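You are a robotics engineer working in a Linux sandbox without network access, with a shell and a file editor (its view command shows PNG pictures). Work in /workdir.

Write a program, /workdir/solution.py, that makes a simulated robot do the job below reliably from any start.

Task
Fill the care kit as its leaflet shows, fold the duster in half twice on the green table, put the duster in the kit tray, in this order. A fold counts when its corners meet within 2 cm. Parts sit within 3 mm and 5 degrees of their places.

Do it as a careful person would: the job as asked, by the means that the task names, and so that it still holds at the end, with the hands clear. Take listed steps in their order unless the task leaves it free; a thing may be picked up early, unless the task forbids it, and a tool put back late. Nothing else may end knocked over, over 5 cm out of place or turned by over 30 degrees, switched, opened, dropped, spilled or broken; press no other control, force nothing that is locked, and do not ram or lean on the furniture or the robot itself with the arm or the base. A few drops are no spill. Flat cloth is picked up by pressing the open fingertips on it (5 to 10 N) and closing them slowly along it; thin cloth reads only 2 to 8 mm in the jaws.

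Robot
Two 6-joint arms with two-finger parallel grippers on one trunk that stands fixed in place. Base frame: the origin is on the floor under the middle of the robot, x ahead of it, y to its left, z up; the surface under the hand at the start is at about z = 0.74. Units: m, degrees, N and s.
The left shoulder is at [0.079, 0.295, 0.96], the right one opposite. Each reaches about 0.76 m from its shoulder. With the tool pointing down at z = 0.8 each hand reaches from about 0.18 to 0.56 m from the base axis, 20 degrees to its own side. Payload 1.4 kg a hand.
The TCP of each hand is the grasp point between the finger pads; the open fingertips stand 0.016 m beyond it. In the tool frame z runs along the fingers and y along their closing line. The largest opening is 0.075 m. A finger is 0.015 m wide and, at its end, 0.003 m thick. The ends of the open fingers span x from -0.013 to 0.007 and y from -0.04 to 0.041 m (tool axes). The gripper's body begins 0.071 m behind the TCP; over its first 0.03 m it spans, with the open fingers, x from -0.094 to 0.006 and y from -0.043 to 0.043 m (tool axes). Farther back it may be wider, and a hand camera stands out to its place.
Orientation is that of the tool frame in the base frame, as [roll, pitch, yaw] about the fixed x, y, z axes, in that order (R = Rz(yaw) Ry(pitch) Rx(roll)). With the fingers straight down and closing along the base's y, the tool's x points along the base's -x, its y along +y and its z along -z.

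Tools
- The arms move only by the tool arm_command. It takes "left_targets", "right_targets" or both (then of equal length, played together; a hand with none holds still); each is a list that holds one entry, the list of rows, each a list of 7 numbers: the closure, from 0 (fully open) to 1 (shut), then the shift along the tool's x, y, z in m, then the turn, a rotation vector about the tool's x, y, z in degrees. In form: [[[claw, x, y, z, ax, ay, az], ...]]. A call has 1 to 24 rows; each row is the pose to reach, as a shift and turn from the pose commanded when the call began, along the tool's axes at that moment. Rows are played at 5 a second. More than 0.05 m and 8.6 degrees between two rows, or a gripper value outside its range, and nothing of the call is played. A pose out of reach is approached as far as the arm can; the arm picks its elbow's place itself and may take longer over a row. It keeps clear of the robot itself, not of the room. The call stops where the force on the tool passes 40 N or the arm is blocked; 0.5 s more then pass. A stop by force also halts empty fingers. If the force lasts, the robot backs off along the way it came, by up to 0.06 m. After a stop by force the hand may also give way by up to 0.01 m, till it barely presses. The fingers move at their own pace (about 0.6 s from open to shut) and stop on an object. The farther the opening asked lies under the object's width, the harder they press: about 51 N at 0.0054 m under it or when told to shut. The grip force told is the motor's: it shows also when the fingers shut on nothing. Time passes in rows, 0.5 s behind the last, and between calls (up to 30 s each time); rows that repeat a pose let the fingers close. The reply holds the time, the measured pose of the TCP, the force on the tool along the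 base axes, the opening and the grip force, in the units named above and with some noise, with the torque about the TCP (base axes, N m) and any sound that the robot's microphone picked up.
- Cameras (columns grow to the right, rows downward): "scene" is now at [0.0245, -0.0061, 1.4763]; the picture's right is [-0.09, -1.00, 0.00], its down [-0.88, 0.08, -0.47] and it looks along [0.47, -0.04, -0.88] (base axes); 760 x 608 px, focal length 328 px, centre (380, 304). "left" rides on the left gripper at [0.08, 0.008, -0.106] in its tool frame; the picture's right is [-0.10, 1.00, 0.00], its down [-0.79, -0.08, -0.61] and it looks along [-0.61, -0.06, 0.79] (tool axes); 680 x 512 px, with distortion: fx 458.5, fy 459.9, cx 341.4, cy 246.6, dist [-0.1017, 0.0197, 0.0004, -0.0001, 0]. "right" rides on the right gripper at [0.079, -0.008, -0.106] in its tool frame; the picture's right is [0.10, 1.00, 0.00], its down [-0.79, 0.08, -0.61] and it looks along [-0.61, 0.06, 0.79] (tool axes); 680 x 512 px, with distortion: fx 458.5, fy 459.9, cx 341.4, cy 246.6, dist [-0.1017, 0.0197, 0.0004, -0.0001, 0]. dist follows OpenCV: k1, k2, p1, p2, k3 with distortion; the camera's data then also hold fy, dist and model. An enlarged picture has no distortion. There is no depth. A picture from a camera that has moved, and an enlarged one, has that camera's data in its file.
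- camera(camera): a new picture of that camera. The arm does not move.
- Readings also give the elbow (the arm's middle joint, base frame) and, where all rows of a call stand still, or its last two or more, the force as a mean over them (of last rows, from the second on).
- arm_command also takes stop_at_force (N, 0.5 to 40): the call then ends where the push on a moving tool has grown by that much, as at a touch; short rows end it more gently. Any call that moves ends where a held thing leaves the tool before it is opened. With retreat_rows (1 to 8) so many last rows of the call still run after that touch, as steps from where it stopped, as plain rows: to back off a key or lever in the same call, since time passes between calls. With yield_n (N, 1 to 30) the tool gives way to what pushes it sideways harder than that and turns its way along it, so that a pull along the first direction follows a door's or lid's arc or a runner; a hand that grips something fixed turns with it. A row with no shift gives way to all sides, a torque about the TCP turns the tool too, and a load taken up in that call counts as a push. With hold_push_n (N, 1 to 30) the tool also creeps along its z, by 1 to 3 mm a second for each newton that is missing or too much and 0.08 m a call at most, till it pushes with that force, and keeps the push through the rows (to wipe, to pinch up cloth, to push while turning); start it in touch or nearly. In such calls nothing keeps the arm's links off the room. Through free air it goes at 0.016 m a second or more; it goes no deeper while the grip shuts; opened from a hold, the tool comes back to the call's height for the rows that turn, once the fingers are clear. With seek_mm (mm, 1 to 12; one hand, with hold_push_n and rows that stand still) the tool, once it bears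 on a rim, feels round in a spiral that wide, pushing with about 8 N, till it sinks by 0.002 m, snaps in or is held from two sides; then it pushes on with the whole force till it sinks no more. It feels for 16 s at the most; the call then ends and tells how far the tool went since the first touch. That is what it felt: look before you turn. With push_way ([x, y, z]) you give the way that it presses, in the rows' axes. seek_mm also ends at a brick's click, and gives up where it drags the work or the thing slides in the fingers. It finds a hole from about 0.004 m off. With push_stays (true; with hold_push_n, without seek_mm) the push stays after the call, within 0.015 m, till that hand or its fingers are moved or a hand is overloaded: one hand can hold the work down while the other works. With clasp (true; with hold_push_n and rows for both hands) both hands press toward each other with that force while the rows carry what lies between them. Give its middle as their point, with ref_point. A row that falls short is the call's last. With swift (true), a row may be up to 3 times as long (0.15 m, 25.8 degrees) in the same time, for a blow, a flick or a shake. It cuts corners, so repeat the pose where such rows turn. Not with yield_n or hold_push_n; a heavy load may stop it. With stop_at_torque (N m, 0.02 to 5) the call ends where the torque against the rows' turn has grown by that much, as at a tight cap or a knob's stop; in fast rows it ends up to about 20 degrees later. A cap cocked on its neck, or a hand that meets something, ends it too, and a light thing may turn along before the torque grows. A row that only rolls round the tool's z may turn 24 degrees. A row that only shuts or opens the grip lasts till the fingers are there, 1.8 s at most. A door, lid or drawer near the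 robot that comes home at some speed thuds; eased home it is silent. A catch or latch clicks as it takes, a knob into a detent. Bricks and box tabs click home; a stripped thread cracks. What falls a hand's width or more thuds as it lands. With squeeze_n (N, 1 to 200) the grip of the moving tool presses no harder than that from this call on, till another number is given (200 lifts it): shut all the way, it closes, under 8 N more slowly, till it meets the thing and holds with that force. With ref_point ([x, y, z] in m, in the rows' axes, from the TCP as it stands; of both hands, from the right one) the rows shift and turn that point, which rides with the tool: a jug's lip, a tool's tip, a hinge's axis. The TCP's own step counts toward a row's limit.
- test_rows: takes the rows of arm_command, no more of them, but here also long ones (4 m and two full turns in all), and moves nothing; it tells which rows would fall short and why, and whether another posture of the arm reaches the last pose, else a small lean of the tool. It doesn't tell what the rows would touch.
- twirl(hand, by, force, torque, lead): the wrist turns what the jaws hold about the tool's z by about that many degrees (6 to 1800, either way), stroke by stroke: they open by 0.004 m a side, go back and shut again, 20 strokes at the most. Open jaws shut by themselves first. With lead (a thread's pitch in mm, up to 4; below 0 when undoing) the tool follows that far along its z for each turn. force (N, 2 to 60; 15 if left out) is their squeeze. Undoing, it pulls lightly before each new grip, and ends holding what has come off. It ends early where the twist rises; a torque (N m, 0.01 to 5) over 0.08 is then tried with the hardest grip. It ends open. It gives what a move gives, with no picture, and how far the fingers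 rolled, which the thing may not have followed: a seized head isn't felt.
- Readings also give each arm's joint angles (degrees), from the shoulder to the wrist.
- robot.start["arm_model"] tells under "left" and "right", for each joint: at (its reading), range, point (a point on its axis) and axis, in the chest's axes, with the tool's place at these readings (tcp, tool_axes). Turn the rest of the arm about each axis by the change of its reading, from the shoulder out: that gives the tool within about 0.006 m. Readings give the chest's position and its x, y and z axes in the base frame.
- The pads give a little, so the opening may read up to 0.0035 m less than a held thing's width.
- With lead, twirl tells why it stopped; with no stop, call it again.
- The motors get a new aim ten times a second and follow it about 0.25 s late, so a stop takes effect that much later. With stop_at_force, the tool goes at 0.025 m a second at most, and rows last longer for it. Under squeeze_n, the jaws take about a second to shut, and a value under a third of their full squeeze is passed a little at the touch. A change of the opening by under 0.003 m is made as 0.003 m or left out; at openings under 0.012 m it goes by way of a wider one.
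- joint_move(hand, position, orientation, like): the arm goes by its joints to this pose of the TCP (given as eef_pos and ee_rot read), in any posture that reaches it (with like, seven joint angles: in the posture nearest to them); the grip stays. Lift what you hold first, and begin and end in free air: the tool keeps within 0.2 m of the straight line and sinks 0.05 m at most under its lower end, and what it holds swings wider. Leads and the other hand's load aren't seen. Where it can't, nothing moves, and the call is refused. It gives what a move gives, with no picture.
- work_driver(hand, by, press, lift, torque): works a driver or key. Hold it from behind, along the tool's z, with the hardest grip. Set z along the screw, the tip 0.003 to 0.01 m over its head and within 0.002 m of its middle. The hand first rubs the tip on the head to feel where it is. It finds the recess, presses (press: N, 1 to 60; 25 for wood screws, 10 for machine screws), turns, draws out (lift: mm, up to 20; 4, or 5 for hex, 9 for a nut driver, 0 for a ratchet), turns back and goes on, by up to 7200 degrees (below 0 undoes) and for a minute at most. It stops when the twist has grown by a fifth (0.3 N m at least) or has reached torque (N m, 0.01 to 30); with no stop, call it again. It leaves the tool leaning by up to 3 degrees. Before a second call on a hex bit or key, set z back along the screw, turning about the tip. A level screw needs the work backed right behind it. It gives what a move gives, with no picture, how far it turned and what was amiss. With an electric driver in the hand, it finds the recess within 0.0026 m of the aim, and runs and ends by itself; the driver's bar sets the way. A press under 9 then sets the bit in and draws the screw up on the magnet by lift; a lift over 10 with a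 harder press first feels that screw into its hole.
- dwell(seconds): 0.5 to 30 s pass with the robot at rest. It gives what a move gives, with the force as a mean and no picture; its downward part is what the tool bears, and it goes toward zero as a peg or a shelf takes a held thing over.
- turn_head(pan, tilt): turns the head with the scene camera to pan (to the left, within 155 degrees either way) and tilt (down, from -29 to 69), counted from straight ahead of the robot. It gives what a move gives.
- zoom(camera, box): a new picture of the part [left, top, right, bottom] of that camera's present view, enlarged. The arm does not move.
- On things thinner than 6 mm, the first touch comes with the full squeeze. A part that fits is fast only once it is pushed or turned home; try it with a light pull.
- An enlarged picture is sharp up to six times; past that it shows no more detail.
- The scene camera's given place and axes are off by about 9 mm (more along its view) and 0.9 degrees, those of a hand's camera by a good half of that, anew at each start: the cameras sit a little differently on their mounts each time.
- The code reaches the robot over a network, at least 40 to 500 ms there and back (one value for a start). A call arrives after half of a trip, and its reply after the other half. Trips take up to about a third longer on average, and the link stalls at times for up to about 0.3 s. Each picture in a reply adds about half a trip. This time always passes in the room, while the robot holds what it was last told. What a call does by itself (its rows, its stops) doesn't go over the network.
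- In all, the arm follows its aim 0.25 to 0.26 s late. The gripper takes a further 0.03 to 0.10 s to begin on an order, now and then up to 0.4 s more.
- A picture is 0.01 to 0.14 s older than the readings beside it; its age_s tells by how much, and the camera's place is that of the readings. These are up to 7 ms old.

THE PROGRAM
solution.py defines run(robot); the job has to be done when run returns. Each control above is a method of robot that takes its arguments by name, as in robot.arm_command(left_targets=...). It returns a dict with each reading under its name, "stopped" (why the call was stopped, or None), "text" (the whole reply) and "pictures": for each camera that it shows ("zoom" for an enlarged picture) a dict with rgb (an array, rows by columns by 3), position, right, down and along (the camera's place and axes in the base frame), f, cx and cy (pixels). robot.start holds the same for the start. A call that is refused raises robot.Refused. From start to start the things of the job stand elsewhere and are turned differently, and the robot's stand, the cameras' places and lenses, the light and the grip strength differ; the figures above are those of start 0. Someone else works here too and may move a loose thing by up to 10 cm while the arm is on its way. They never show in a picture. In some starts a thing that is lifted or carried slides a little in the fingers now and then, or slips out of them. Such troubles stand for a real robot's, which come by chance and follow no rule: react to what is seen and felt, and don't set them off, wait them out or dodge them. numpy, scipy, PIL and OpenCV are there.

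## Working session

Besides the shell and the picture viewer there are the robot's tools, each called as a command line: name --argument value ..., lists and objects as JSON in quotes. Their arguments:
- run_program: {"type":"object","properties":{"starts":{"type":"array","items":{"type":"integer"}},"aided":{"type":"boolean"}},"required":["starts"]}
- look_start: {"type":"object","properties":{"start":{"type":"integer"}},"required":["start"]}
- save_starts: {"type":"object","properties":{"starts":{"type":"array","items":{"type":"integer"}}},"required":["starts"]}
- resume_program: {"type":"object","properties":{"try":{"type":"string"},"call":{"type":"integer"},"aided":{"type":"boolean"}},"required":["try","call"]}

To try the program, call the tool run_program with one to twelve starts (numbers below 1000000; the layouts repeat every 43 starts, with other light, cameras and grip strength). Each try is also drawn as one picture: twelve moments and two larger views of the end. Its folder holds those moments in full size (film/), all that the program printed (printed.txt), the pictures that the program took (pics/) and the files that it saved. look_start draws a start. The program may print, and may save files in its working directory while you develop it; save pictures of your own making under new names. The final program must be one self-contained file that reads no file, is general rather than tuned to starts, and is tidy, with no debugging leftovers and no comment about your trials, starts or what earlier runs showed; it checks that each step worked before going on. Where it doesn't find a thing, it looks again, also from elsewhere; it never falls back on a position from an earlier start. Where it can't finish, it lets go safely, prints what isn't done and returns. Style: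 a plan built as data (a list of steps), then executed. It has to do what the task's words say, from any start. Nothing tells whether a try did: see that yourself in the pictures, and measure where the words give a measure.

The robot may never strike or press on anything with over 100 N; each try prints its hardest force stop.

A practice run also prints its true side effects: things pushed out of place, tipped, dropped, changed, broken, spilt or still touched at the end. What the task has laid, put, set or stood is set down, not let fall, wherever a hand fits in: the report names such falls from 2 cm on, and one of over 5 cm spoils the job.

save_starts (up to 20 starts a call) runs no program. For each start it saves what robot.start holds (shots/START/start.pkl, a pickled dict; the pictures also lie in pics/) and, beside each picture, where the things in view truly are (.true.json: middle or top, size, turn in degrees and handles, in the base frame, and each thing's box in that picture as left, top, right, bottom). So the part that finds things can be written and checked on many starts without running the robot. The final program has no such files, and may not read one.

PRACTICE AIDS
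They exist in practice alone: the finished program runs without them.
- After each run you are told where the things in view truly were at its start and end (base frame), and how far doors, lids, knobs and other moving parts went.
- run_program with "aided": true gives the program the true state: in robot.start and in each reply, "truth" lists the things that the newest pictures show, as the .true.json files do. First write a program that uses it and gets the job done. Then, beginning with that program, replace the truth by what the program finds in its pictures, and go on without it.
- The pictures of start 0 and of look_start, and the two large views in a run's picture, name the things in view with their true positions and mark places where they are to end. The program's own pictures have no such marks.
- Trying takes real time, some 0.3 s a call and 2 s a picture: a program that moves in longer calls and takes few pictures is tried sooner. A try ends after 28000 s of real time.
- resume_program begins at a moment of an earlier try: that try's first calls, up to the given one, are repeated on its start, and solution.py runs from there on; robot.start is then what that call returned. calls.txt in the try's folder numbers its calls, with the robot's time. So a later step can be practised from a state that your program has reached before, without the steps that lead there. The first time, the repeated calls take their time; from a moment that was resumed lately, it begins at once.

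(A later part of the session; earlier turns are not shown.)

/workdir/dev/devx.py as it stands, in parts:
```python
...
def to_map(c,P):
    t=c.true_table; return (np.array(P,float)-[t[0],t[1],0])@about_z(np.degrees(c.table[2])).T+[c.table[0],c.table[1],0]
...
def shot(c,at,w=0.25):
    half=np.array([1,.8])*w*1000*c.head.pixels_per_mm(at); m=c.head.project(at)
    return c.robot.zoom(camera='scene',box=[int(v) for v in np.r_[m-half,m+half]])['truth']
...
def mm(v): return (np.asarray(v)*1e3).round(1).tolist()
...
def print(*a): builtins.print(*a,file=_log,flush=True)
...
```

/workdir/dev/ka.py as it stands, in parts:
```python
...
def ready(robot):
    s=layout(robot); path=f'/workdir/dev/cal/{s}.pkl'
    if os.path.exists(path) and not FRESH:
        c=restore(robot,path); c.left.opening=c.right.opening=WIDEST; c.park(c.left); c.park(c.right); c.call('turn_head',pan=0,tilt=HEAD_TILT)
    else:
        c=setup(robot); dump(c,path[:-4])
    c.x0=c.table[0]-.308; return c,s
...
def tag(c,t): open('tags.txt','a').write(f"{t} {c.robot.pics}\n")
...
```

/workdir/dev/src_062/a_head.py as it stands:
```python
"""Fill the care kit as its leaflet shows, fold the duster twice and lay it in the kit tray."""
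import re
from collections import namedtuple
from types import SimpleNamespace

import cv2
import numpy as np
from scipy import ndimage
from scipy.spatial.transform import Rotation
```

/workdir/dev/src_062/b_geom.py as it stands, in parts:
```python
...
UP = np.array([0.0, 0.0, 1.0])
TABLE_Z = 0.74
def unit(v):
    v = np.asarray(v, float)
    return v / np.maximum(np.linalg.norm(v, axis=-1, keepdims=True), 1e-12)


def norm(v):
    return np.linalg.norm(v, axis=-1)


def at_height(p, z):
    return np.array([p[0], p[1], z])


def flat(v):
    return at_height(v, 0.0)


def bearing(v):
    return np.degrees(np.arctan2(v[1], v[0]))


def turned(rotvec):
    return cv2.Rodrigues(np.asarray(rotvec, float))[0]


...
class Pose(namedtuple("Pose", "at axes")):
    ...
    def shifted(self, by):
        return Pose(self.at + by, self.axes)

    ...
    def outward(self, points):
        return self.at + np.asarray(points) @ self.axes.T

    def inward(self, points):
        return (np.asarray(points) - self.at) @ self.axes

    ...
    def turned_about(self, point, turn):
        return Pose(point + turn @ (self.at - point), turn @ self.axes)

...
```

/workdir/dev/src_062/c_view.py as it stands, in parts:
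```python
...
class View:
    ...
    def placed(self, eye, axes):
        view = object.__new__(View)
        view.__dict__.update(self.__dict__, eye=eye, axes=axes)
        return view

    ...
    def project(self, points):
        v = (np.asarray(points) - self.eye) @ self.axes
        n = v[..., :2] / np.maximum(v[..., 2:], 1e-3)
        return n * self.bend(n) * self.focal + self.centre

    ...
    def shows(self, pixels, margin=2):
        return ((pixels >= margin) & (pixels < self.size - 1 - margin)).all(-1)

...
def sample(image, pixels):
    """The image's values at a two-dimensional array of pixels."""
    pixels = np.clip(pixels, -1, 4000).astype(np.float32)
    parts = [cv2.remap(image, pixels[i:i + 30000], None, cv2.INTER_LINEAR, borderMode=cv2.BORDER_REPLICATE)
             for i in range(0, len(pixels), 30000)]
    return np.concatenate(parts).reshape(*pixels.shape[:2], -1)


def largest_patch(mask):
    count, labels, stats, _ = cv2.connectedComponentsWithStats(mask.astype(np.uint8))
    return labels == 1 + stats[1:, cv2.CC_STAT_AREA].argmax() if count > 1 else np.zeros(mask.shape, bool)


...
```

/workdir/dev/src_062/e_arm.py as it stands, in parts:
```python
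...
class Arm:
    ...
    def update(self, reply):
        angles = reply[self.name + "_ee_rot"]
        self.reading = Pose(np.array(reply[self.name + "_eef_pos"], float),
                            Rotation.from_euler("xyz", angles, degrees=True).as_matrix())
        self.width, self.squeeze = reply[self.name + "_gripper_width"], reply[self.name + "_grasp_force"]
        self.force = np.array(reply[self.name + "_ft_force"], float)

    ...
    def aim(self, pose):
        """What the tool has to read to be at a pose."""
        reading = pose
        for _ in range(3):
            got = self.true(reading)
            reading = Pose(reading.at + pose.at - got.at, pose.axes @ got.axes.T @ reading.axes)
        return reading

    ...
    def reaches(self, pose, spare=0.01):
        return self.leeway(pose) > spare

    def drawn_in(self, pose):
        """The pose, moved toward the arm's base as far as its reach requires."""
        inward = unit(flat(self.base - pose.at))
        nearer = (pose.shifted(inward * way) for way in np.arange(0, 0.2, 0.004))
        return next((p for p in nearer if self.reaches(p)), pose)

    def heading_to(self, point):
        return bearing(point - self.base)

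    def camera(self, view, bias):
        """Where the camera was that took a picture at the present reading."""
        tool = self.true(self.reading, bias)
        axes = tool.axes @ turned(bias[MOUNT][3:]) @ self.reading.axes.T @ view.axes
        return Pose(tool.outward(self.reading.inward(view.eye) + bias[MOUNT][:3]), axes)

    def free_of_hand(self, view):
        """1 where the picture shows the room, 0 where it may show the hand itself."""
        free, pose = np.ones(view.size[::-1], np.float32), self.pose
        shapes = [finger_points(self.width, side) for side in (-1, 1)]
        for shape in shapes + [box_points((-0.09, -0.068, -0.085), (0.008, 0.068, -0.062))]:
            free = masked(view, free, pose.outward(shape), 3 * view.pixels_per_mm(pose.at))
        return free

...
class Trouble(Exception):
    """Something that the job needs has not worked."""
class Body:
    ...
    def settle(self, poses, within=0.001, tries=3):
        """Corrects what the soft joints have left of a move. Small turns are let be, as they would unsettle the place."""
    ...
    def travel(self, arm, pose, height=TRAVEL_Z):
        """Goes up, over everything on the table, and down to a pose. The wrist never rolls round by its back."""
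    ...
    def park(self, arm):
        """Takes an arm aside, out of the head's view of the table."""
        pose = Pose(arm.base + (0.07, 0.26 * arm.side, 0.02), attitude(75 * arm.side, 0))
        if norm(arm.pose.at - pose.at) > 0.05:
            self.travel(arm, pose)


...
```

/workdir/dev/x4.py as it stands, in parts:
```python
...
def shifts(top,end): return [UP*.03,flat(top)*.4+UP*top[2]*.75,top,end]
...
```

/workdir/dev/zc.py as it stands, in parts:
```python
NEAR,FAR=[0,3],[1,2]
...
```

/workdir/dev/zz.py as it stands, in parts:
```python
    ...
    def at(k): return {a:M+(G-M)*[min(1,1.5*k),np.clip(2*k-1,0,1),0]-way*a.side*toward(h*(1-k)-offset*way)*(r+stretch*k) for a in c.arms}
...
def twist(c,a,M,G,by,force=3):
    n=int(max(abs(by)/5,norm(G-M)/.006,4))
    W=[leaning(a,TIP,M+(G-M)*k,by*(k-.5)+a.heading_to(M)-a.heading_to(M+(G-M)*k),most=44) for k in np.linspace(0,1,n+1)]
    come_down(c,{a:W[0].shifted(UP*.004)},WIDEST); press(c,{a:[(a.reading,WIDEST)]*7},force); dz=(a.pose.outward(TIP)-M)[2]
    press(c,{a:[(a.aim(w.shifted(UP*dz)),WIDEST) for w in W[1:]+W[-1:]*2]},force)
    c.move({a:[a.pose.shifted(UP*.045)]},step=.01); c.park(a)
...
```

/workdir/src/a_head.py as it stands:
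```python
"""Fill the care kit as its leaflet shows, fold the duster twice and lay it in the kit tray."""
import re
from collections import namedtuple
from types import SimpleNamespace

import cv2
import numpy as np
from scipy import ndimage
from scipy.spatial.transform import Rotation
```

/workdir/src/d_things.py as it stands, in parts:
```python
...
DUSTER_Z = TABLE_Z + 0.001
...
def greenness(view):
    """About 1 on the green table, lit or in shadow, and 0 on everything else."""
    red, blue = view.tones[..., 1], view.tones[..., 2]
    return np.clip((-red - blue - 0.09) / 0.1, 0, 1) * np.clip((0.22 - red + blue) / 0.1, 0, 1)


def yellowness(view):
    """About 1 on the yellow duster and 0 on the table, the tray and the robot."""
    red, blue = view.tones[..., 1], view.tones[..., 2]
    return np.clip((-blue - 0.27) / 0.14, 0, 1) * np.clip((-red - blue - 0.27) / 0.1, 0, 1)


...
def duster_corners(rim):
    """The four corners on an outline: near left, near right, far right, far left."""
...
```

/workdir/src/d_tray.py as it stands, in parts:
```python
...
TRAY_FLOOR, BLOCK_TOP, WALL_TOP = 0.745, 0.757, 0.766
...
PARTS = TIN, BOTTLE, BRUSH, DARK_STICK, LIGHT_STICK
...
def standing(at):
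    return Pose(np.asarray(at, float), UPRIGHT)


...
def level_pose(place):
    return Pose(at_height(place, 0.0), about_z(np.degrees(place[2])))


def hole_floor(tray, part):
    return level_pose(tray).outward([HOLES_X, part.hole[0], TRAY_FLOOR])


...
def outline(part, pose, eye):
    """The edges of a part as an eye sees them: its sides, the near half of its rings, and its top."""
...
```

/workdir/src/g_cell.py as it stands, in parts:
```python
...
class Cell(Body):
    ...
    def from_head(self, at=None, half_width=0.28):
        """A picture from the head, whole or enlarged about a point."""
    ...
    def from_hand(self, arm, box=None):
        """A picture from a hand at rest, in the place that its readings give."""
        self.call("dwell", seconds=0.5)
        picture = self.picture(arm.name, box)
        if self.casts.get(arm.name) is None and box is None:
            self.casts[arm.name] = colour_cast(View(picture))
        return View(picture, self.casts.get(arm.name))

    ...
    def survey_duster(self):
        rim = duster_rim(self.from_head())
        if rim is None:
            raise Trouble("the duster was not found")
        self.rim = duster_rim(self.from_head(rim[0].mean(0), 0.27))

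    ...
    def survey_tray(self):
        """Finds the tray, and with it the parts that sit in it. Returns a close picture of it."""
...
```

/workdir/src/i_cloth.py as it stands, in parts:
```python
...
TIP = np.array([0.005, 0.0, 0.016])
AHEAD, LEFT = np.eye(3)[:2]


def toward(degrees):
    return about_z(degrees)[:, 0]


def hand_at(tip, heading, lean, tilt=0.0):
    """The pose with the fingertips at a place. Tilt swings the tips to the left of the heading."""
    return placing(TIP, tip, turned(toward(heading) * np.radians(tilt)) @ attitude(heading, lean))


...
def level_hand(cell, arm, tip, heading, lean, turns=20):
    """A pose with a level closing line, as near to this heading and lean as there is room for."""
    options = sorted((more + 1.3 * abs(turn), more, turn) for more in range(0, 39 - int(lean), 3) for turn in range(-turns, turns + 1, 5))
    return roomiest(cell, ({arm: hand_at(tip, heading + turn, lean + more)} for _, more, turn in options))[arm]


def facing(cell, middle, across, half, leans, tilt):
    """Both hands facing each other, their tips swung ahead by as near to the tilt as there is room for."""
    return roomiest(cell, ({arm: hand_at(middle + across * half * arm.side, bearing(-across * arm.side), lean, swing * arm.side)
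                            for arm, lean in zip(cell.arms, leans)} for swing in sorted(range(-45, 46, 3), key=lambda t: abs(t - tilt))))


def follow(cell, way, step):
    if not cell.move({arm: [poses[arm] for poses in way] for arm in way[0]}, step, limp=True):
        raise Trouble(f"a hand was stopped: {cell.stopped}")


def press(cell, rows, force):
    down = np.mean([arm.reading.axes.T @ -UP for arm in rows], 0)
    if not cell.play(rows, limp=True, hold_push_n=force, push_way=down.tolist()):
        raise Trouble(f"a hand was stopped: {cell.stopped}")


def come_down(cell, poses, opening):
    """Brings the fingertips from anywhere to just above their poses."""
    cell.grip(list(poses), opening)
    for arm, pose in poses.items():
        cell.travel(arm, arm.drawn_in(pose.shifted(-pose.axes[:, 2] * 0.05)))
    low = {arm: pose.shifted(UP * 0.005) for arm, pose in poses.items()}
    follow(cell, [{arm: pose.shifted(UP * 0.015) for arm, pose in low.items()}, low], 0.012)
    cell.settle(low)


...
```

View /workdir/pics/m.png

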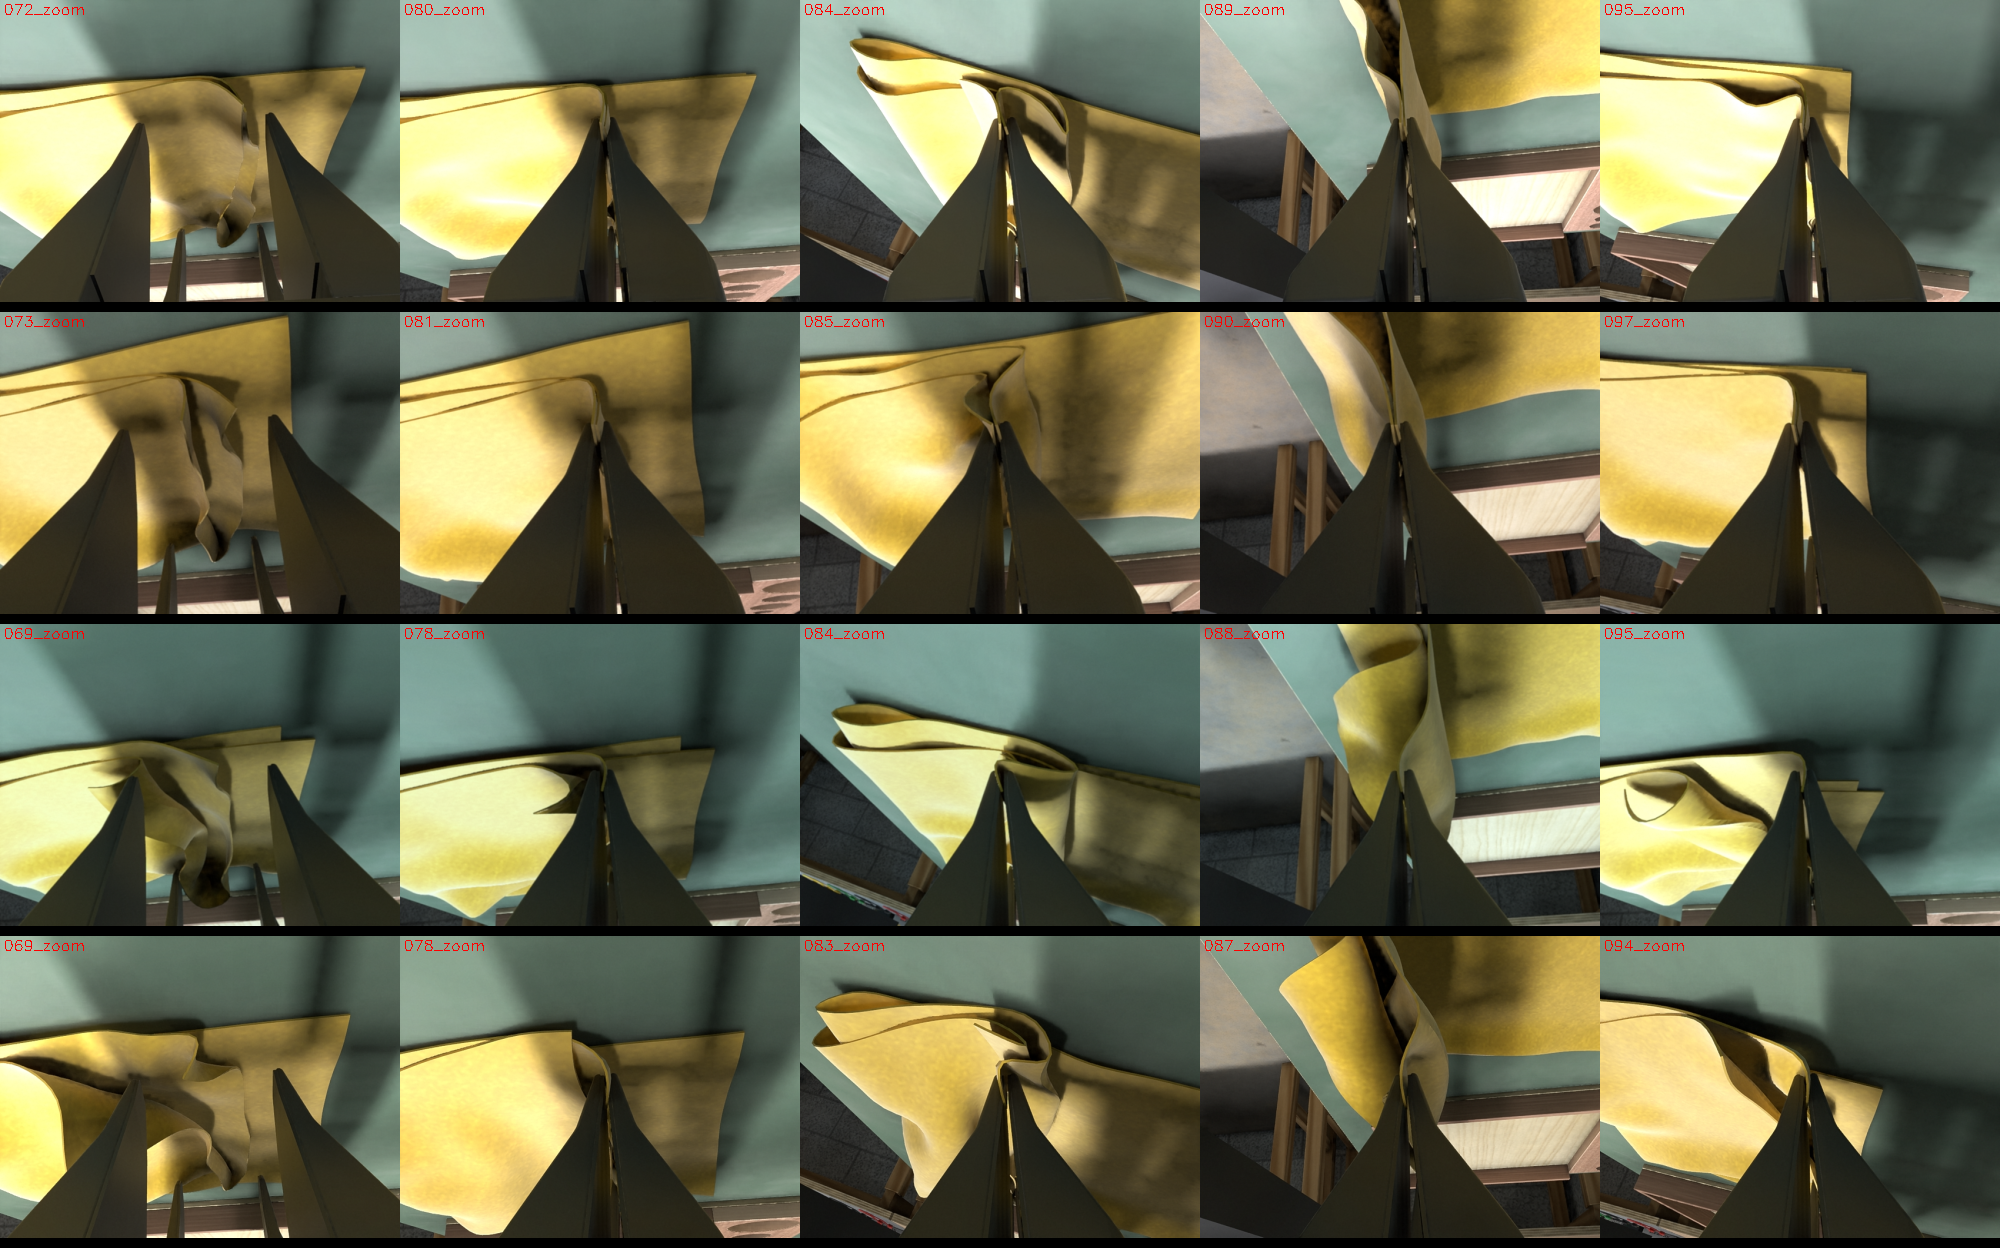

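```bash
cd /workdir && cp -r src dev/src_066 && cat src/d_tray.py | head -60
```

```text
# ---------------------------------------------------------------- the tray and the parts

TRAY_SIZE = np.array([0.316, 0.236])
TRAY_FLOOR, BLOCK_TOP, WALL_TOP = 0.745, 0.757, 0.766
BLOCK_FRONT, HOLES_X, WALL, HOLE_DEPTH = 0.07, 0.114, 0.006, BLOCK_TOP - TRAY_FLOOR

# drums: radius, bottom and top of the cylinders that make a part; rings: radius and height of the lines round it;
# hole: its y in the tray and its radius; tips: heights for the fingertips; redness: log red to green of its top.
Part = namedtuple("Part", "name drums rings hole tips redness")
TIN = Part("polish tin", ((0.0276, 0.0, 0.0205), (0.028, 0.0205, 0.0282)), ((0.0276, 0.002), (0.028, 0.0205)),
           (0.0812, 0.0292), (0.014,), (-9, 9))
BOTTLE = Part("oil bottle", ((0.017, 0.0, 0.05), (0.011, 0.0636, 0.078)), ((0.017, 0.0), (0.017, 0.0125), (0.017, 0.0425)),
              (0.0217, 0.0188), (0.032, 0.024), (-9, 0.25))
BRUSH = Part("buffing brush", ((0.02, 0.0, 0.02), (0.0185, 0.0216, 0.038)), ((0.02, 0.0), (0.0177, 0.0216)),
             (-0.0299, 0.0217), (0.012,), (-9, 0.3))
DARK_STICK = Part("dark filler stick", ((0.0095, 0.0, 0.05),), ((0.0095, 0.0), (0.0095, 0.0145), (0.0095, 0.0285)),
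                  (-0.0696, 0.0112), (0.028, 0.037), (0.28, 9))
LIGHT_STICK = DARK_STICK._replace(name="light filler stick", hole=(-0.0994, 0.0112), redness=(-0.15, 0.28))
PARTS = TIN, BOTTLE, BRUSH, DARK_STICK, LIGHT_STICK
UPRIGHT, ON_ITS_SIDE = np.eye(3), turned([0.0, np.pi / 2, 0.0])


def standing(at):
    return Pose(np.asarray(at, float), UPRIGHT)


def stands(pose):
    return pose.axes[2, 2] > 0.7


def level_pose(place):
    return Pose(at_height(place, 0.0), about_z(np.degrees(place[2])))


def hole_floor(tray, part):
    return level_pose(tray).outward([HOLES_X, part.hole[0], TRAY_FLOOR])


def tray_edges(tray):
    """The edges of the tray that show from above: the block's top with its holes, and the walls' tops."""
    x, y = TRAY_SIZE / 2
    edges = [arc(np.array([HOLES_X, part.hole[0], BLOCK_TOP]), part.hole[1], 14 + int(part.hole[1] * 1000)) for part in PARTS]
    edges += [segment((front, -y + WALL, BLOCK_TOP), (front, y - WALL, BLOCK_TOP), 30) for front in (x, BLOCK_FRONT)]
    edges += [segment((-x + WALL, -y + WALL, WALL_TOP), (-x + WALL, y - WALL, WALL_TOP), 20)]
    for side in (-1, 1):
        edges += [segment((BLOCK_FRONT + 0.01, side * y, BLOCK_TOP), (x, side * y, BLOCK_TOP), 12),
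                  segment((-x + WALL, side * (y - WALL), WALL_TOP), (BLOCK_FRONT, side * (y - WALL), WALL_TOP), 20)]
    points, tangents = joined(edges)
    return level_pose(tray).outward(points), tangents @ level_pose(tray).axes.T


def fit_tray(view, tray, free):
    """The tray's place, fitted from a rough one, or None if it is not there."""
    points, tangents = tray_edges(tray)
    middle = points.mean(0)
    shift = best_shift(view, points, tangents, 25 * view.pixels_per_mm(middle), view.smooth, free)
    tray = tray + flat(view.on_plane(view.project(middle) + shift, middle[2]) - middle)
    tray, share = fit_model(view, tray_edges, tray, [0.02, 0.02, 0.1], (9, 6, 4, 3, 2), free)
    return tray if share > 0.6 else None
```

```bash
cd /workdir && python3 - <<'E'
s=open('src/i_cloth.py').read()
a=s.index('def come_down(')
s=s[:a]+'''def edge_pose(cell, arm, edge, inward, heading, lean, grip):
    """The pose to pinch all layers at a point of an edge: one finger stands on the table outside it, the other on the cloth."""
    tip = at_height(edge + inward * (grip.opening / 2 - grip.outside), TABLE_Z + grip.rise / 2)
    return level_hand(cell, arm, tip, heading, lean, 0).turned_about(tip, turned(np.cross(inward, UP) * grip.rise / grip.opening))


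def hover(cell, poses, opening):
    """Brings the fingertips from anywhere to a little above their poses, and sees that the duster is still there."""
    cell.grip(list(poses), opening)
    for arm, pose in poses.items():
        cell.travel(arm, arm.drawn_in(pose.shifted(-pose.axes[:, 2] * 0.06)))
    follow(cell, [{arm: pose.shifted(UP * 0.028) for arm, pose in poses.items()}], 0.012)
    points, tangents = cell.rim
    view = cell.from_head(points.mean(0), 0.27)
    bare = sample(greenness(view), view.project(points + np.cross(UP, tangents) * 0.008)[None]).mean()
    print('   bare', round(float(bare), 3)) #D
    if bare > 0.06:
        raise Trouble("the duster is no longer where it was")


def touch(cell, poses):
    low = {arm: pose.shifted(UP * 0.005) for arm, pose in poses.items()}
    follow(cell, [{arm: pose.shifted(UP * 0.015) for arm, pose in low.items()}, low], 0.012)
    cell.settle(low)


def pinch(cell, poses, grip):
    """Presses the open fingertips on the cloth and closes them slowly along it."""
    touch(cell, poses)
    openings = [grip.opening] * 7 + list(np.linspace(grip.opening, 0, int(grip.opening / 0.0036) + 1)[1:]) + [0.0] * 3
    press(cell, {arm: [(arm.reading, width) for width in openings] for arm in poses}, grip.force)
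    print('   pinch', [(ints(a.pose.outward(TIP) - p.outward(TIP)), mm(a.width), round(a.squeeze)) for a, p in poses.items()]) #D


def holds_cloth(arm):
    return 0.001 < arm.width < 0.014


def check_hold(arms):
    for arm in arms:
        if not holds_cloth(arm):
            raise Trouble(f"the duster is not in the {arm.name} hand")


def let_go(cell, arms, opening, way):
    """Opens a little, and takes the fingers off the cloth along the given shifts."""
    cell.grip(arms, opening, int(opening / 0.005), limp=True)
    follow(cell, [{arm: arm.drawn_in(arm.pose.shifted(shift - arm.pose.axes[:, 2] * back)) for arm in arms} for back, shift in way], 0.008)


def withdraw(cell, arms):
    """Takes empty hands up, apart and aside."""
    apart = unit(flat(cell.left.pose.at - cell.right.pose.at)) * 0.03 + LEFT * 0.05
    follow(cell, [{arm: arm.drawn_in(arm.pose.shifted(UP * 0.03 + apart * arm.side * (len(arms) - 1))) for arm in arms}], 0.03)
    for arm in sorted(arms, key=lambda arm: arm.pose.at[0]):
        cell.park(arm)


def slide(cell, way, opening):
    """Presses fingertips lightly on the cloth and takes them along a way, which all its layers follow."""
    hover(cell, way[0], opening)
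    touch(cell, way[0])
    press(cell, {arm: [(arm.reading, opening)] * 7 for arm in way[0]}, 3)
    sunk_by = {arm: UP * (arm.pose.outward(TIP) - pose.outward(TIP)) for arm, pose in way[0].items()}
    press(cell, {arm: [(arm.aim(poses[arm].shifted(shift)), opening) for poses in way[1:] + way[-1:] * 2]
                 for arm, shift in sunk_by.items()}, 3)
    follow(cell, [{arm: arm.pose.shifted(UP * 0.04) for arm in sunk_by}], 0.01)
    withdraw(cell, list(sunk_by))


def lie_of_duster(cell):
    """Looks at the duster. Returns its corners, its middle, the way across it to the left and the way along it."""
    cell.survey_duster()
    corners = duster_corners(cell.rim)
    across = unit(flat(corners[0] + corners[3] - corners[1] - corners[2]))
    along = unit(flat(corners[2] + corners[3] - corners[0] - corners[1]))
    return corners, at_height(corners.mean(0), TABLE_Z), across, along


def rim_point(cell, at, inward):
    """Where a line through a point enters the duster's outline."""
    points = cell.rim[0] - at
    return at_height(at + inward * (points[np.abs(points @ np.cross(UP, inward)) < 0.01] @ inward).min(), TABLE_Z)


def glance(cell, arm):
    """Looks with a hand's camera. Returns a function that tells of spots on the table: 1 duster, 0 bare, NaN hidden."""
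    def cover(spots):
        pixels = view.project(spots)
        return np.where(view.shows(pixels), sample(image, pixels)[..., 0], np.nan)

    view = cell.from_hand(arm)
    view = view.placed(*arm.camera(view, arm.bias))
    image = np.where(arm.free_of_hand(view) > 0.5, yellowness(view), np.nan).astype(np.float32)
    return cover


def grid(at, first, first_range, second, second_range, pitch=0.001):
    a, b = (np.arange(*span, pitch) for span in (first_range, second_range))
    return at_height(at, DUSTER_Z) + a[:, None, None] * first + b[:, None] * second


def edge_seen(cover, near, inward, reach=0.025):
    """Where a line through a point is seen to enter the duster, or None."""
    spots = grid(near, inward, (-reach, reach), np.cross(UP, inward), (-0.002, 0.0021), 0.0005)
    shown = cover(spots).mean(1)
    steps = np.flatnonzero((shown[:-1] < 0.5) & (shown[1:] >= 0.5))
    return spots[steps[0]:steps[0] + 2].mean((0, 1)) if len(steps) else None


def corner_seen(cover, near, first, second, reach):
    """The duster's corner that points between two directions."""
    spots = grid(near, first, (-reach, reach), second, (-reach, reach))
    spots = spots[largest_patch(cover(spots) > 0.5)]
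    if len(spots) > 100:
        corner = spots[(spots @ (first + second)).argmax()]
        if cover(grid(corner, first, (0.003, 0.006), second, (0.003, 0.006))).mean() < 0.2:
            return corner
    raise Trouble("the duster's corner was not seen")
'''
s=s.replace('''AHEAD, LEFT = np.eye(3)[:2]
''','''AHEAD, LEFT = np.eye(3)[:2]

# How a pinch begins: the opening, the push, and at an edge how far outside it one finger stands and how much higher the other.
Pinch = namedtuple("Pinch", "opening force outside rise")
''')
open('src/i_cloth.py','w').write(s)
E
cat > src/j_fold.py <<'E'


# ---------------------------------------------------------------- folding and stowing the duster

MIDDLE_PINCH, END_PINCH, STACK_PINCH = Pinch(0.037, 6, 0.0, 0.0), Pinch(0.048, 8, 0.006, 0.0005), Pinch(0.04, 7, 0.006, 0.003)
END_LEAN, HEM, LAYING_TILT = 28, 0.018, -25
COMPARTMENT, COMPARTMENT_SIZE = np.array([-0.041, 0.0, TRAY_FLOOR]), np.array([0.222, 0.224])
PULLED_BY_STOWING = 0.004


def fold_across(cell):
    """Lifts the duster by its middle line until both halves hang, and lays them down toward the robot."""
    def hands(at, tilt, line=LEFT):
        return facing(cell, at, line, half + 0.004, (16, 16), tilt)

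    corners, middle, across, _ = lie_of_duster(cell)
    half = norm(corners[0] + corners[3] - corners[1] - corners[2]) / 4 - 0.025
    end = np.array([np.clip(0.35, cell.table[0] - 0.258, cell.table[0] - 0.178), max(0.0, cell.table[1] + 0.045), TABLE_Z + 0.008])
    top = at_height(end + AHEAD * 0.21, TABLE_Z + 0.175)
    poses = {arm: level_hand(cell, arm, middle + across * half * arm.side, bearing(-across * arm.side), 16, 35) for arm in cell.arms}
    hover(cell, poses, MIDDLE_PINCH.opening)
    pinch(cell, poses, MIDDLE_PINCH)
    check_hold(cell.arms)
    follow(cell, [{arm: pose.shifted(UP * 0.03) for arm, pose in poses.items()},
                  hands(at_height(middle * 0.7 + top * 0.3, top[2]), 0, across), hands(top, 12)], 0.02)
    follow(cell, [hands((top + end) / 2 + (0.01, 0, -0.008), 18), hands(end + (0.02, 0, 0.006), 30), hands(end, 30)], 0.012)
    let_go(cell, cell.arms, 0.022, [(0.012, AHEAD * -0.003), (0.05, AHEAD * -0.006)])
    withdraw(cell, cell.arms)


def turn_strip(cell):
    """Turns the folded strip with two fingertips until it runs away from the robot, its open side to the left."""
    def hand(arm, share):
        tip = middle + (goal - middle) * (min(1.0, 1.5 * share), np.clip(2 * share - 1, 0, 1), 0.0)
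        tip = tip - arm.side * toward(turn * (1 - share) - 15) * (0.1 + 0.002 * share)
        straight = arm.heading_to(tip)
        heading = 0.45 * straight - 0.55 * 90 * arm.side
        poses = [hand_at(tip, np.interp(lean, (34, 48), (heading, straight)), lean) for lean in range(22, 45)]
        return next((pose for pose in poses if arm.reaches(pose, 0.015)), hand_at(tip, straight, 44))

    corners, middle, across, along = lie_of_duster(cell)
    turn = bearing(along if norm(corners[3] - corners[0]) > norm(corners[1] - corners[0]) else -across)
    goal = np.array([cell.table[0] - 0.105, max(0.0, cell.table[1] + 0.025), TABLE_Z])
    shares = np.linspace(0, 1, 5 + int(max(abs(turn) / 5, norm(goal - middle) / 0.008)))
    slide(cell, [{arm: hand(arm, share) for arm in cell.arms} for share in shares], 0.0)


def take_near_end(cell, corners, along, across):
    """Pinches both layers at both near corners of the strip. Returns how far the open corner stands out beside the left hand."""
    def poses_for(arms):
        return {arm: edge_pose(cell, arm, edges[arm], along, bearing(-across * arm.side), END_LEAN, grip) for arm in arms}

    def caught(arm):
        left_behind = glance(cell, arm)(grid(edges[arm], along, (0.003, 0.016), across, (-0.008, 0.008))) > 0.5
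        print('   left behind', arm.name, round(left_behind.mean(), 2), ints(arm.pose.outward(TIP) - edges[arm])); tag(cell, f'{arm.name}lift{len(V.setdefault("n", []))}') #D
        return holds_cloth(arm) and left_behind.mean() < 0.2

    corner, grip = corners[0], END_PINCH
    grip = grip._replace(**V.get('end', {})) #D
    edges = {cell.left: rim_point(cell, corner - across * 0.014, along), cell.right: rim_point(cell, corners[1] + across * 0.018, along)}
    hover(cell, poses_for(cell.arms), grip.opening)
    empty = cell.arms
    for _ in range(3):
        for arm in empty:
            cover = glance(cell, arm)
            tag(cell, f'{arm.name}hover{len(V.setdefault("n", []))}') #D
            if arm is cell.left:
                corner = corner_seen(cover, corner, -along, across, 0.03)
            edge = edge_seen(cover, corner - across * 0.014 if arm is cell.left else edges[arm], along)
            print('   edge', arm.name, edge is not None and ints(edge - edges[arm]), 'corner', ints(corner - corners[0])) #D
            edges[arm] = edges[arm] if edge is None else edge
        pinch(cell, poses_for(empty), grip)
        low = {arm: arm.pose.shifted(UP * 0.004) for arm in cell.arms}
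        ahead = max(0.024 - (pose.outward(TIP) - edges[arm]) @ along for arm, pose in low.items())
        follow(cell, [{arm: pose.shifted(UP * 0.022 + along * max(ahead, 0.004)) for arm, pose in low.items()}], 0.008)
        empty = [arm for arm in cell.arms if not caught(arm)]
        D = cloth(cell, 'lifted', corner, .1); print('  held', rel(D[NEAR], cell.left.pose.outward(TIP), along, across)); V['n'].append(1) #D
        if not empty:
            return (corner - cell.left.pose.outward(TIP)) @ across
        follow(cell, [low], 0.008)
        grip = END_PINCH._replace(rise=grip.rise + 0.0005)
        let_go(cell, empty, grip.opening, [(0.0, UP * 0.025)])
    raise Trouble("the fingers did not catch both layers of the duster")


def far_end(cell, near, along, across):
    """The strip's far open corner and the way along its far edge to the left, as the left hand's camera sees them."""
    cover = glance(cell, cell.left)
    corner = corner_seen(cover, near, along, across, 0.06)
    points = [edge_seen(cover, corner - across * way, -along) for way in np.arange(0.01, 0.125, 0.005)]
    points = np.array([point - corner for point in points if point is not None])
    print('   far edge points', len(points)); tag(cell, 'far') #D
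    if len(points) < 8:
        return corner, across
    skew, offset = stats.theilslopes(points @ along, points @ across)[:2]
    return corner + along * offset, unit(across + along * skew)


def fold_lengthwise(cell):
    """Lays the strip's near end over on its far end.

    The pinch leaves the hem standing up. So the hands take it anew by its faces, bend it back, and lay it down again.
    """
    def hands(ahead, height, tilt):
        return facing(cell, end + along * ahead + UP * height, across, half, (END_LEAN, END_LEAN), tilt)

    corners, _, _, along = lie_of_duster(cell)
    across = np.cross(UP, along)
    beside = take_near_end(cell, corners, along, across)
    left, right = (at_height(arm.pose.outward(TIP), TABLE_Z) for arm in cell.arms)
    start, half = (left + right) / 2, (left - right) @ across / 2
    end = start + along * (max(cell.table[0] - 0.143, min(cell.table[0] - 0.121, 0.43)) - start[0]) / along[0]
    back = (start - end) @ along
    follow(cell, [hands((back - 0.125) / 2, 0.095, 10), hands(-0.125, 0.17, 12)], 0.015)
    follow(cell, [hands(-0.1, 0.135, 5), hands(-0.07, 0.075, LAYING_TILT * 0.7), hands(-0.04, 0.03, LAYING_TILT),
                  hands(-0.015, 0.016, LAYING_TILT), hands(0.0, 0.012, LAYING_TILT)], 0.012)

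    cell.grip(cell.arms, 0.026, 4, limp=True)
    cell.left.opening = cell.right.opening = 0.044
    follow(cell, [hands(0.011, 0.014, LAYING_TILT / 2), hands(0.018, 0.014, 0)], 0.005)
    cell.settle(hands(0.018, 0.008, 0), 0.001, 2)
    cell.grip(cell.arms, 0.0, 8, limp=True)
    cell.grip(cell.arms, 0.0, limp=True)
    check_hold(cell.arms)
    corner, far_edge = far_end(cell, end + along * 0.06 + across * (half + 0.015), along, across)
    D = cloth(cell, 'regrip', end, .13); print('  regrip', mm([a.width for a in cell.arms]), 'held', rel(D[NEAR], cell.left.pose.outward(TIP), along, across), 'beside', mm(beside), 'far', rel(D[FAR], corner, along, across), 'at', mm((corner - end) @ along), 'skew', round(bearing(far_edge) - bearing(across), 1)) #D
    follow(cell, [hands(0.008, 0.03, 0), hands(-0.028, 0.035, LAYING_TILT * 0.4), hands(-0.047, 0.022, LAYING_TILT),
                  hands(-0.047, 0.01, LAYING_TILT)], 0.008)
    follow(cell, [hands(-0.047, 0.04, LAYING_TILT / 2), hands(-0.09, 0.11, 0)], 0.012)

    across, along = far_edge, np.cross(far_edge, UP)
    end = at_height(corner - along * HEM - across * (half + beside - 0.0035 - PULLED_BY_STOWING), TABLE_Z)
    follow(cell, [hands(-0.07, 0.08, LAYING_TILT * 0.7), hands(-0.035, 0.035, LAYING_TILT), hands(-0.01, 0.014, LAYING_TILT),
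                  hands(0.0, 0.009, LAYING_TILT)], 0.01)
    cell.settle(hands(0.0, 0.009, LAYING_TILT), 0.0015, 2)
    let_go(cell, cell.arms, 0.03, [(0.0, UP * 0.035 + along * 0.006)])
    withdraw(cell, cell.arms)


def stow(cell):
    """Takes the folded duster by its closed right side and draws it over the tray's wall."""
    def hand(aside, height):
        return {arm: level_hand(cell, arm, at_height(tray.outward(COMPARTMENT + LEFT * aside), TABLE_Z + height), bearing(tray.axes[:, 0]), 10, 0)}

    cell.survey_tray()
    arm, tray = cell.right, level_pose(cell.tray)
    _, middle, across, _ = lie_of_duster(cell)
    grip, H = STACK_PINCH._replace(**V.get('stack', {})), V.get('H', .09) #D
    middle = middle + np.cross(across, UP) * V.get('along', 0) #D
    pose = edge_pose(cell, arm, rim_point(cell, middle, across), across, bearing(across) - 90, 10, grip)
    hover(cell, {arm: pose}, grip.opening)
    pinch(cell, {arm: pose}, grip)
    check_hold([arm])
    glance(cell, arm); tag(cell, 'nip'); state(cell, 'nipped', middle, .13) #D
    pose = arm.pose
    aside = min(tray.inward(pose.outward(TIP))[1] - 0.03, 0.14)
    follow(cell, [{arm: pose.shifted(UP * 0.02)}, {arm: arm.drawn_in(pose.shifted(UP * H * 0.7 - across * 0.01))}, hand(aside, H)], 0.008)
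    state(cell, 'up', tray.outward(COMPARTMENT + LEFT * .17), .17) #D
    follow(cell, [hand(0.06, H), hand(0.015, H * 0.85)], 0.008)
    state(cell, 'across', tray.outward(COMPARTMENT + LEFT * .07), .17) #D
    follow(cell, [hand(-0.035, 0.04), hand(-0.063, 0.016), hand(-0.068, 0.012)], 0.008)
    state(cell, 'laid', tray.outward(COMPARTMENT), .17) #D
    let_go(cell, [arm], 0.03, [(0.012, UP * 0), (0.05, UP * 0)])
    withdraw(cell, [arm])
E
sed -i 's/^from scipy import ndimage$/from scipy import ndimage, stats/' src/a_head.py
sed -i 's/count, labels, stats, _ = cv2.connectedComponentsWithStats/count, labels, sizes, _ = cv2.connectedComponentsWithStats/; s/1 + stats\[1:, cv2.CC_STAT_AREA\]/1 + sizes[1:, cv2.CC_STAT_AREA]/' src/c_view.py
cat > dev/cb.py <<'E'

V={}; NEAR,FAR=[0,3],[1,2]
def ints(v): return str((np.asarray(v)*1e3).round().astype(int).tolist()).replace(' ','')
def spread(C): return mm(max(norm(p-q) for p in C for q in C))
def cloth(c,tg,at=None,w=.25):
    T=shot(c,c.rim[0].mean(0) if at is None else at,w); t=[t for t in T if t['name']=='duster'][0]; c.top=round((t['top_z']-.74)*1e3); c.open=t['lies_open']; tag(c,tg)
    return to_map(c,t['own_corners'])
def state(c,tg,at,w=.15):
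    D=cloth(c,tg,at,w); print(' ',tg,'top',c.top,'S',spread(D),ints(D[1:]-D[0])); return D
def ready_cloth(robot):
    c,s=ready(robot); c.survey_tray(); c.seated=set(PARTS); c.parts={p:standing(hole_floor(c.tray,p)) for p in PARTS}; return c,s
def rel(D,o,n,u): return ints(np.c_[(D-o)@n,(D-o)@u,D[:,2]-o[2]])
def shape(c):
    c.survey_duster(); P=c.rim[0][:,:2].astype(np.float32); K=duster_corners(c.rim); (x,y),(a,b),t=cv2.minAreaRect(P*1000)
    return f'sides {ints(norm(K-np.roll(K,-1,0)))} box {a:.0f}x{b:.0f} fill {cv2.contourArea(P*1000)/a/b:.2f} at {x:.0f},{y:.0f}'
def gaps(c,tg):
    s=shape(c); C=cloth(c,tg); print(tg,'GAPS',ints((C[3]-C[0])[:2]),ints((C[2]-C[1])[:2]),'angle',round(bearing(C[1]+C[2]-C[0]-C[3])),s)
def whole(c):
    fold_across(c); gaps(c,'fold1'); turn_strip(c); gaps(c,'turned')
    fold_lengthwise(c); print(shape(c)); state(c,'FOLD2',c.rim[0].mean(0),.13)
    stow(c); print(shape(c)); T=level_pose(c.tray); state(c,'TRAY',T.outward(COMPARTMENT),.17); P=T.inward(c.rim[0])-COMPARTMENT; print('  in tray',ints(P.min(0)[:2]),ints(P.max(0)[:2]))
E
cat > dev/cc.py <<'E'
def experiment(robot):
    c,s=ready_cloth(robot)
    V.update({14:{},28:dict(H=.11),10:dict(stack=dict(opening=.032)),22:dict(H=.07),0:dict(end=dict(opening=.034),stack=dict(opening=.048)),9:dict(stack=dict(opening=.026))}[s]); print('V',V)
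    whole(c)
E
./mk.sh dev/ka.py dev/cb.py dev/cc.py
```

```text
(no output)
```

run_program --starts '[14,28,10,22,0,9]' --aided true

```text
start 14: the program ran to its end; ended at 210 s after 121 calls; force stops 0; side effects: none; picture: runs/067_start14/film.png
truly, at the start (base frame, m): polish tin middle [0.423, 0.418, 0.755], turned 28.0 degrees; oil bottle middle [0.679, 0.383, 0.779], turned -144.0 degrees; buffing brush middle [0.544, 0.39, 0.759], turned 39.0 degrees; filler stick middle [0.738, 0.304, 0.765], turned 170.0 degrees; filler stick middle [0.523, 0.318, 0.765], turned 159.0 degrees; duster middle [0.537, 0.109, 0.74], its own corners [[0.358, 0.264, 0.741], [0.383, -0.058, 0.741], [0.705, -0.04, 0.741], [0.68, 0.282, 0.741]], 100% lying open; green table top [0.635, 0.03, 0.74], turned -90.0 degrees; kit tray top [0.489, -0.236, 0.745], turned -90.0 degrees; kit tray middle [0.53, -0.236, 0.753], turned -90.0 degrees
truly, at the end (base frame, m): polish tin middle [0.423, 0.418, 0.755], turned 28.0 degrees; oil bottle middle [0.679, 0.383, 0.779], turned -144.0 degrees; buffing brush middle [0.544, 0.39, 0.759], turned 39.0 degrees; filler stick middle [0.738, 0.304, 0.765], turned 170.0 degrees; filler stick middle [0.523, 0.318, 0.765], turned 159.0 degrees; duster middle [0.487, -0.241, 0.751], its own corners [[0.569, -0.167, 0.752], [0.56, -0.165, 0.746], [0.568, -0.176, 0.747], [0.565, -0.165, 0.748]], 25% lying open; green table top [0.635, 0.03, 0.74], turned -90.0 degrees; kit tray top [0.489, -0.236, 0.745], turned -90.0 degrees

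start 28: the program ran to its end; ended at 224 s after 130 calls; force stops 0; side effects: none; picture: runs/067_start28/film.png
truly, at the start (base frame, m): polish tin middle [0.632, 0.287, 0.755], turned 166.0 degrees; oil bottle middle [0.336, 0.251, 0.779], turned -75.0 degrees; buffing brush middle [0.282, 0.401, 0.759], turned -177.0 degrees; filler stick middle [0.551, 0.331, 0.765], turned 133.0 degrees; filler stick middle [0.334, 0.373, 0.765], turned -18.0 degrees; duster middle [0.435, 0.049, 0.74], its own corners [[0.238, 0.181, 0.741], [0.303, -0.136, 0.741], [0.621, -0.077, 0.741], [0.556, 0.239, 0.741]], 100% lying open; green table top [0.535, -0.02, 0.74], turned -90.0 degrees; kit tray top [0.389, -0.286, 0.745], turned -90.0 degrees; kit tray middle [0.43, -0.286, 0.753], turned -90.0 degrees
truly, at the end (base frame, m): polish tin middle [0.632, 0.287, 0.755], turned 166.0 degrees; oil bottle middle [0.336, 0.251, 0.779], turned -75.0 degrees; buffing brush middle [0.282, 0.401, 0.759], turned -177.0 degrees; filler stick middle [0.551, 0.331, 0.765], turned 133.0 degrees; filler stick middle [0.334, 0.373, 0.765], turned -18.0 degrees; duster middle [0.379, -0.283, 0.75], its own corners [[0.439, -0.19, 0.755], [0.459, -0.209, 0.746], [0.464, -0.212, 0.747], [0.351, -0.283, 0.748]], 27% lying open; green table top [0.535, -0.02, 0.74], turned -90.0 degrees; kit tray top [0.389, -0.286, 0.745], turned -90.0 degrees

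start 10: the program ran to its end; ended at 174 s after 100 calls; force stops 0; side effects: duster is still touched; picture: runs/067_start10/film.png
truly, at the start (base frame, m): polish tin middle [0.428, 0.342, 0.755], turned -80.0 degrees; oil bottle middle [0.648, 0.422, 0.779], turned -50.0 degrees; buffing brush middle [0.514, 0.308, 0.759], turned -131.0 degrees; filler stick middle [0.561, 0.388, 0.765], turned 73.0 degrees; filler stick middle [0.338, 0.396, 0.765], turned 82.0 degrees; duster middle [0.489, 0.084, 0.74], its own corners [[0.312, 0.242, 0.741], [0.333, -0.081, 0.741], [0.655, -0.067, 0.741], [0.635, 0.256, 0.741]], 100% lying open; green table top [0.585, 0.03, 0.74], turned -90.0 degrees; kit tray top [0.439, -0.236, 0.745], turned -90.0 degrees; kit tray middle [0.48, -0.236, 0.753], turned -90.0 degrees
truly, at the end (base frame, m): polish tin middle [0.428, 0.342, 0.755], turned -80.0 degrees; oil bottle middle [0.648, 0.422, 0.779], turned -50.0 degrees; buffing brush middle [0.514, 0.308, 0.759], turned -131.0 degrees; filler stick middle [0.561, 0.388, 0.765], turned 73.0 degrees; filler stick middle [0.338, 0.396, 0.765], turned 82.0 degrees; duster middle [0.427, 0.051, 0.744], its own corners [[0.498, 0.134, 0.752], [0.507, 0.122, 0.741], [0.509, 0.122, 0.742], [0.501, 0.127, 0.743]], 27% lying open; green table top [0.585, 0.03, 0.74], turned -90.0 degrees; kit tray middle [0.48, -0.236, 0.753], turned -90.0 degrees; care kit leaflet middle [0.785, -0.152, 0.873], turned -93.0 degrees

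start 22: the program ran to its end; ended at 212 s after 117 calls; force stops 0; side effects: none; picture: runs/067_start22/film.png
truly, at the start (base frame, m): polish tin middle [0.339, 0.359, 0.755], turned -154.0 degrees; oil bottle middle [0.567, 0.349, 0.779], turned 108.0 degrees; buffing brush middle [0.57, 0.228, 0.759], turned -84.0 degrees; filler stick middle [0.458, 0.405, 0.765], turned 178.0 degrees; filler stick middle [0.417, 0.304, 0.765], turned 162.0 degrees; duster middle [0.378, 0.077, 0.74], its own corners [[0.201, 0.235, 0.741], [0.221, -0.088, 0.741], [0.544, -0.074, 0.741], [0.524, 0.248, 0.741]], 100% lying open; green table top [0.485, 0.03, 0.74], turned -90.0 degrees; kit tray top [0.339, -0.236, 0.745], turned -90.0 degrees; kit tray middle [0.38, -0.236, 0.753], turned -90.0 degrees; care kit leaflet middle [0.682, -0.091, 0.873], turned -87.0 degrees
truly, at the end (base frame, m): polish tin middle [0.339, 0.359, 0.755], turned -154.0 degrees; oil bottle middle [0.567, 0.349, 0.779], turned 108.0 degrees; buffing brush middle [0.57, 0.228, 0.759], turned -84.0 degrees; filler stick middle [0.458, 0.405, 0.765], turned 178.0 degrees; filler stick middle [0.417, 0.304, 0.765], turned 162.0 degrees; duster middle [0.337, -0.23, 0.748], its own corners [[0.4, -0.144, 0.747], [0.437, -0.17, 0.746], [0.44, -0.192, 0.746], [0.403, -0.154, 0.747]], 30% lying open; green table top [0.485, 0.03, 0.74], turned -90.0 degrees; kit tray top [0.339, -0.236, 0.745], turned -90.0 degrees

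start 0: the program ran to its end; ended at 214 s after 117 calls; force stops 0; side effects: none; picture: runs/067_start0/film.png
truly, at the start (base frame, m): polish tin middle [0.356, 0.335, 0.755], turned 120.0 degrees; oil bottle middle [0.445, 0.283, 0.779], turned 68.0 degrees; buffing brush middle [0.637, 0.288, 0.759], turned 42.0 degrees; filler stick middle [0.701, 0.227, 0.765], turned -64.0 degrees; filler stick middle [0.264, 0.264, 0.765], turned -78.0 degrees; duster middle [0.423, 0.032, 0.74], its own corners [[0.253, 0.196, 0.741], [0.262, -0.128, 0.741], [0.585, -0.125, 0.741], [0.576, 0.198, 0.741]], 100% lying open; green table top [0.535, -0.02, 0.74], turned -90.0 degrees; kit tray top [0.389, -0.286, 0.745], turned -90.0 degrees; kit tray middle [0.43, -0.286, 0.753], turned -90.0 degrees
truly, at the end (base frame, m): polish tin middle [0.356, 0.335, 0.755], turned 120.0 degrees; oil bottle middle [0.445, 0.283, 0.779], turned 68.0 degrees; buffing brush middle [0.637, 0.288, 0.759], turned 42.0 degrees; filler stick middle [0.701, 0.227, 0.765], turned -64.0 degrees; filler stick middle [0.264, 0.264, 0.765], turned -78.0 degrees; duster middle [0.388, -0.296, 0.75], its own corners [[0.486, -0.249, 0.752], [0.469, -0.229, 0.746], [0.465, -0.225, 0.747], [0.47, -0.25, 0.755]], 25% lying open; green table top [0.535, -0.02, 0.74], turned -90.0 degrees; kit tray top [0.389, -0.286, 0.745], turned -90.0 degrees

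start 9: the program ran to its end; ended at 187 s after 102 calls; force stops 0; side effects: duster is still touched; picture: runs/067_start9/film.png
truly, at the start (base frame, m): polish tin middle [0.685, 0.394, 0.755], turned -11.0 degrees; oil bottle middle [0.376, 0.381, 0.779], turned -39.0 degrees; buffing brush middle [0.436, 0.351, 0.759], turned -90.0 degrees; filler stick middle [0.611, 0.43, 0.765], turned 170.0 degrees; filler stick middle [0.433, 0.45, 0.765], turned 130.0 degrees; duster middle [0.51, 0.149, 0.74], its own corners [[0.331, 0.304, 0.741], [0.356, -0.019, 0.741], [0.679, 0.001, 0.741], [0.653, 0.323, 0.741]], 100% lying open; green table top [0.585, 0.08, 0.74], turned -90.0 degrees; kit tray top [0.439, -0.186, 0.745], turned -90.0 degrees; kit tray middle [0.48, -0.186, 0.753], turned -90.0 degrees
truly, at the end (base frame, m): polish tin middle [0.685, 0.394, 0.755], turned -11.0 degrees; oil bottle middle [0.376, 0.381, 0.779], turned -39.0 degrees; buffing brush middle [0.436, 0.351, 0.759], turned -90.0 degrees; filler stick middle [0.611, 0.43, 0.765], turned 170.0 degrees; filler stick middle [0.433, 0.45, 0.765], turned 130.0 degrees; duster middle [0.434, 0.11, 0.744], its own corners [[0.507, 0.185, 0.758], [0.517, 0.173, 0.741], [0.518, 0.176, 0.742], [0.515, 0.174, 0.755]], 27% lying open; green table top [0.585, 0.08, 0.74], turned -90.0 degrees; kit tray middle [0.48, -0.186, 0.753], turned -90.0 degrees; care kit leaflet middle [0.783, -0.083, 0.873], turned -89.0 degrees
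```

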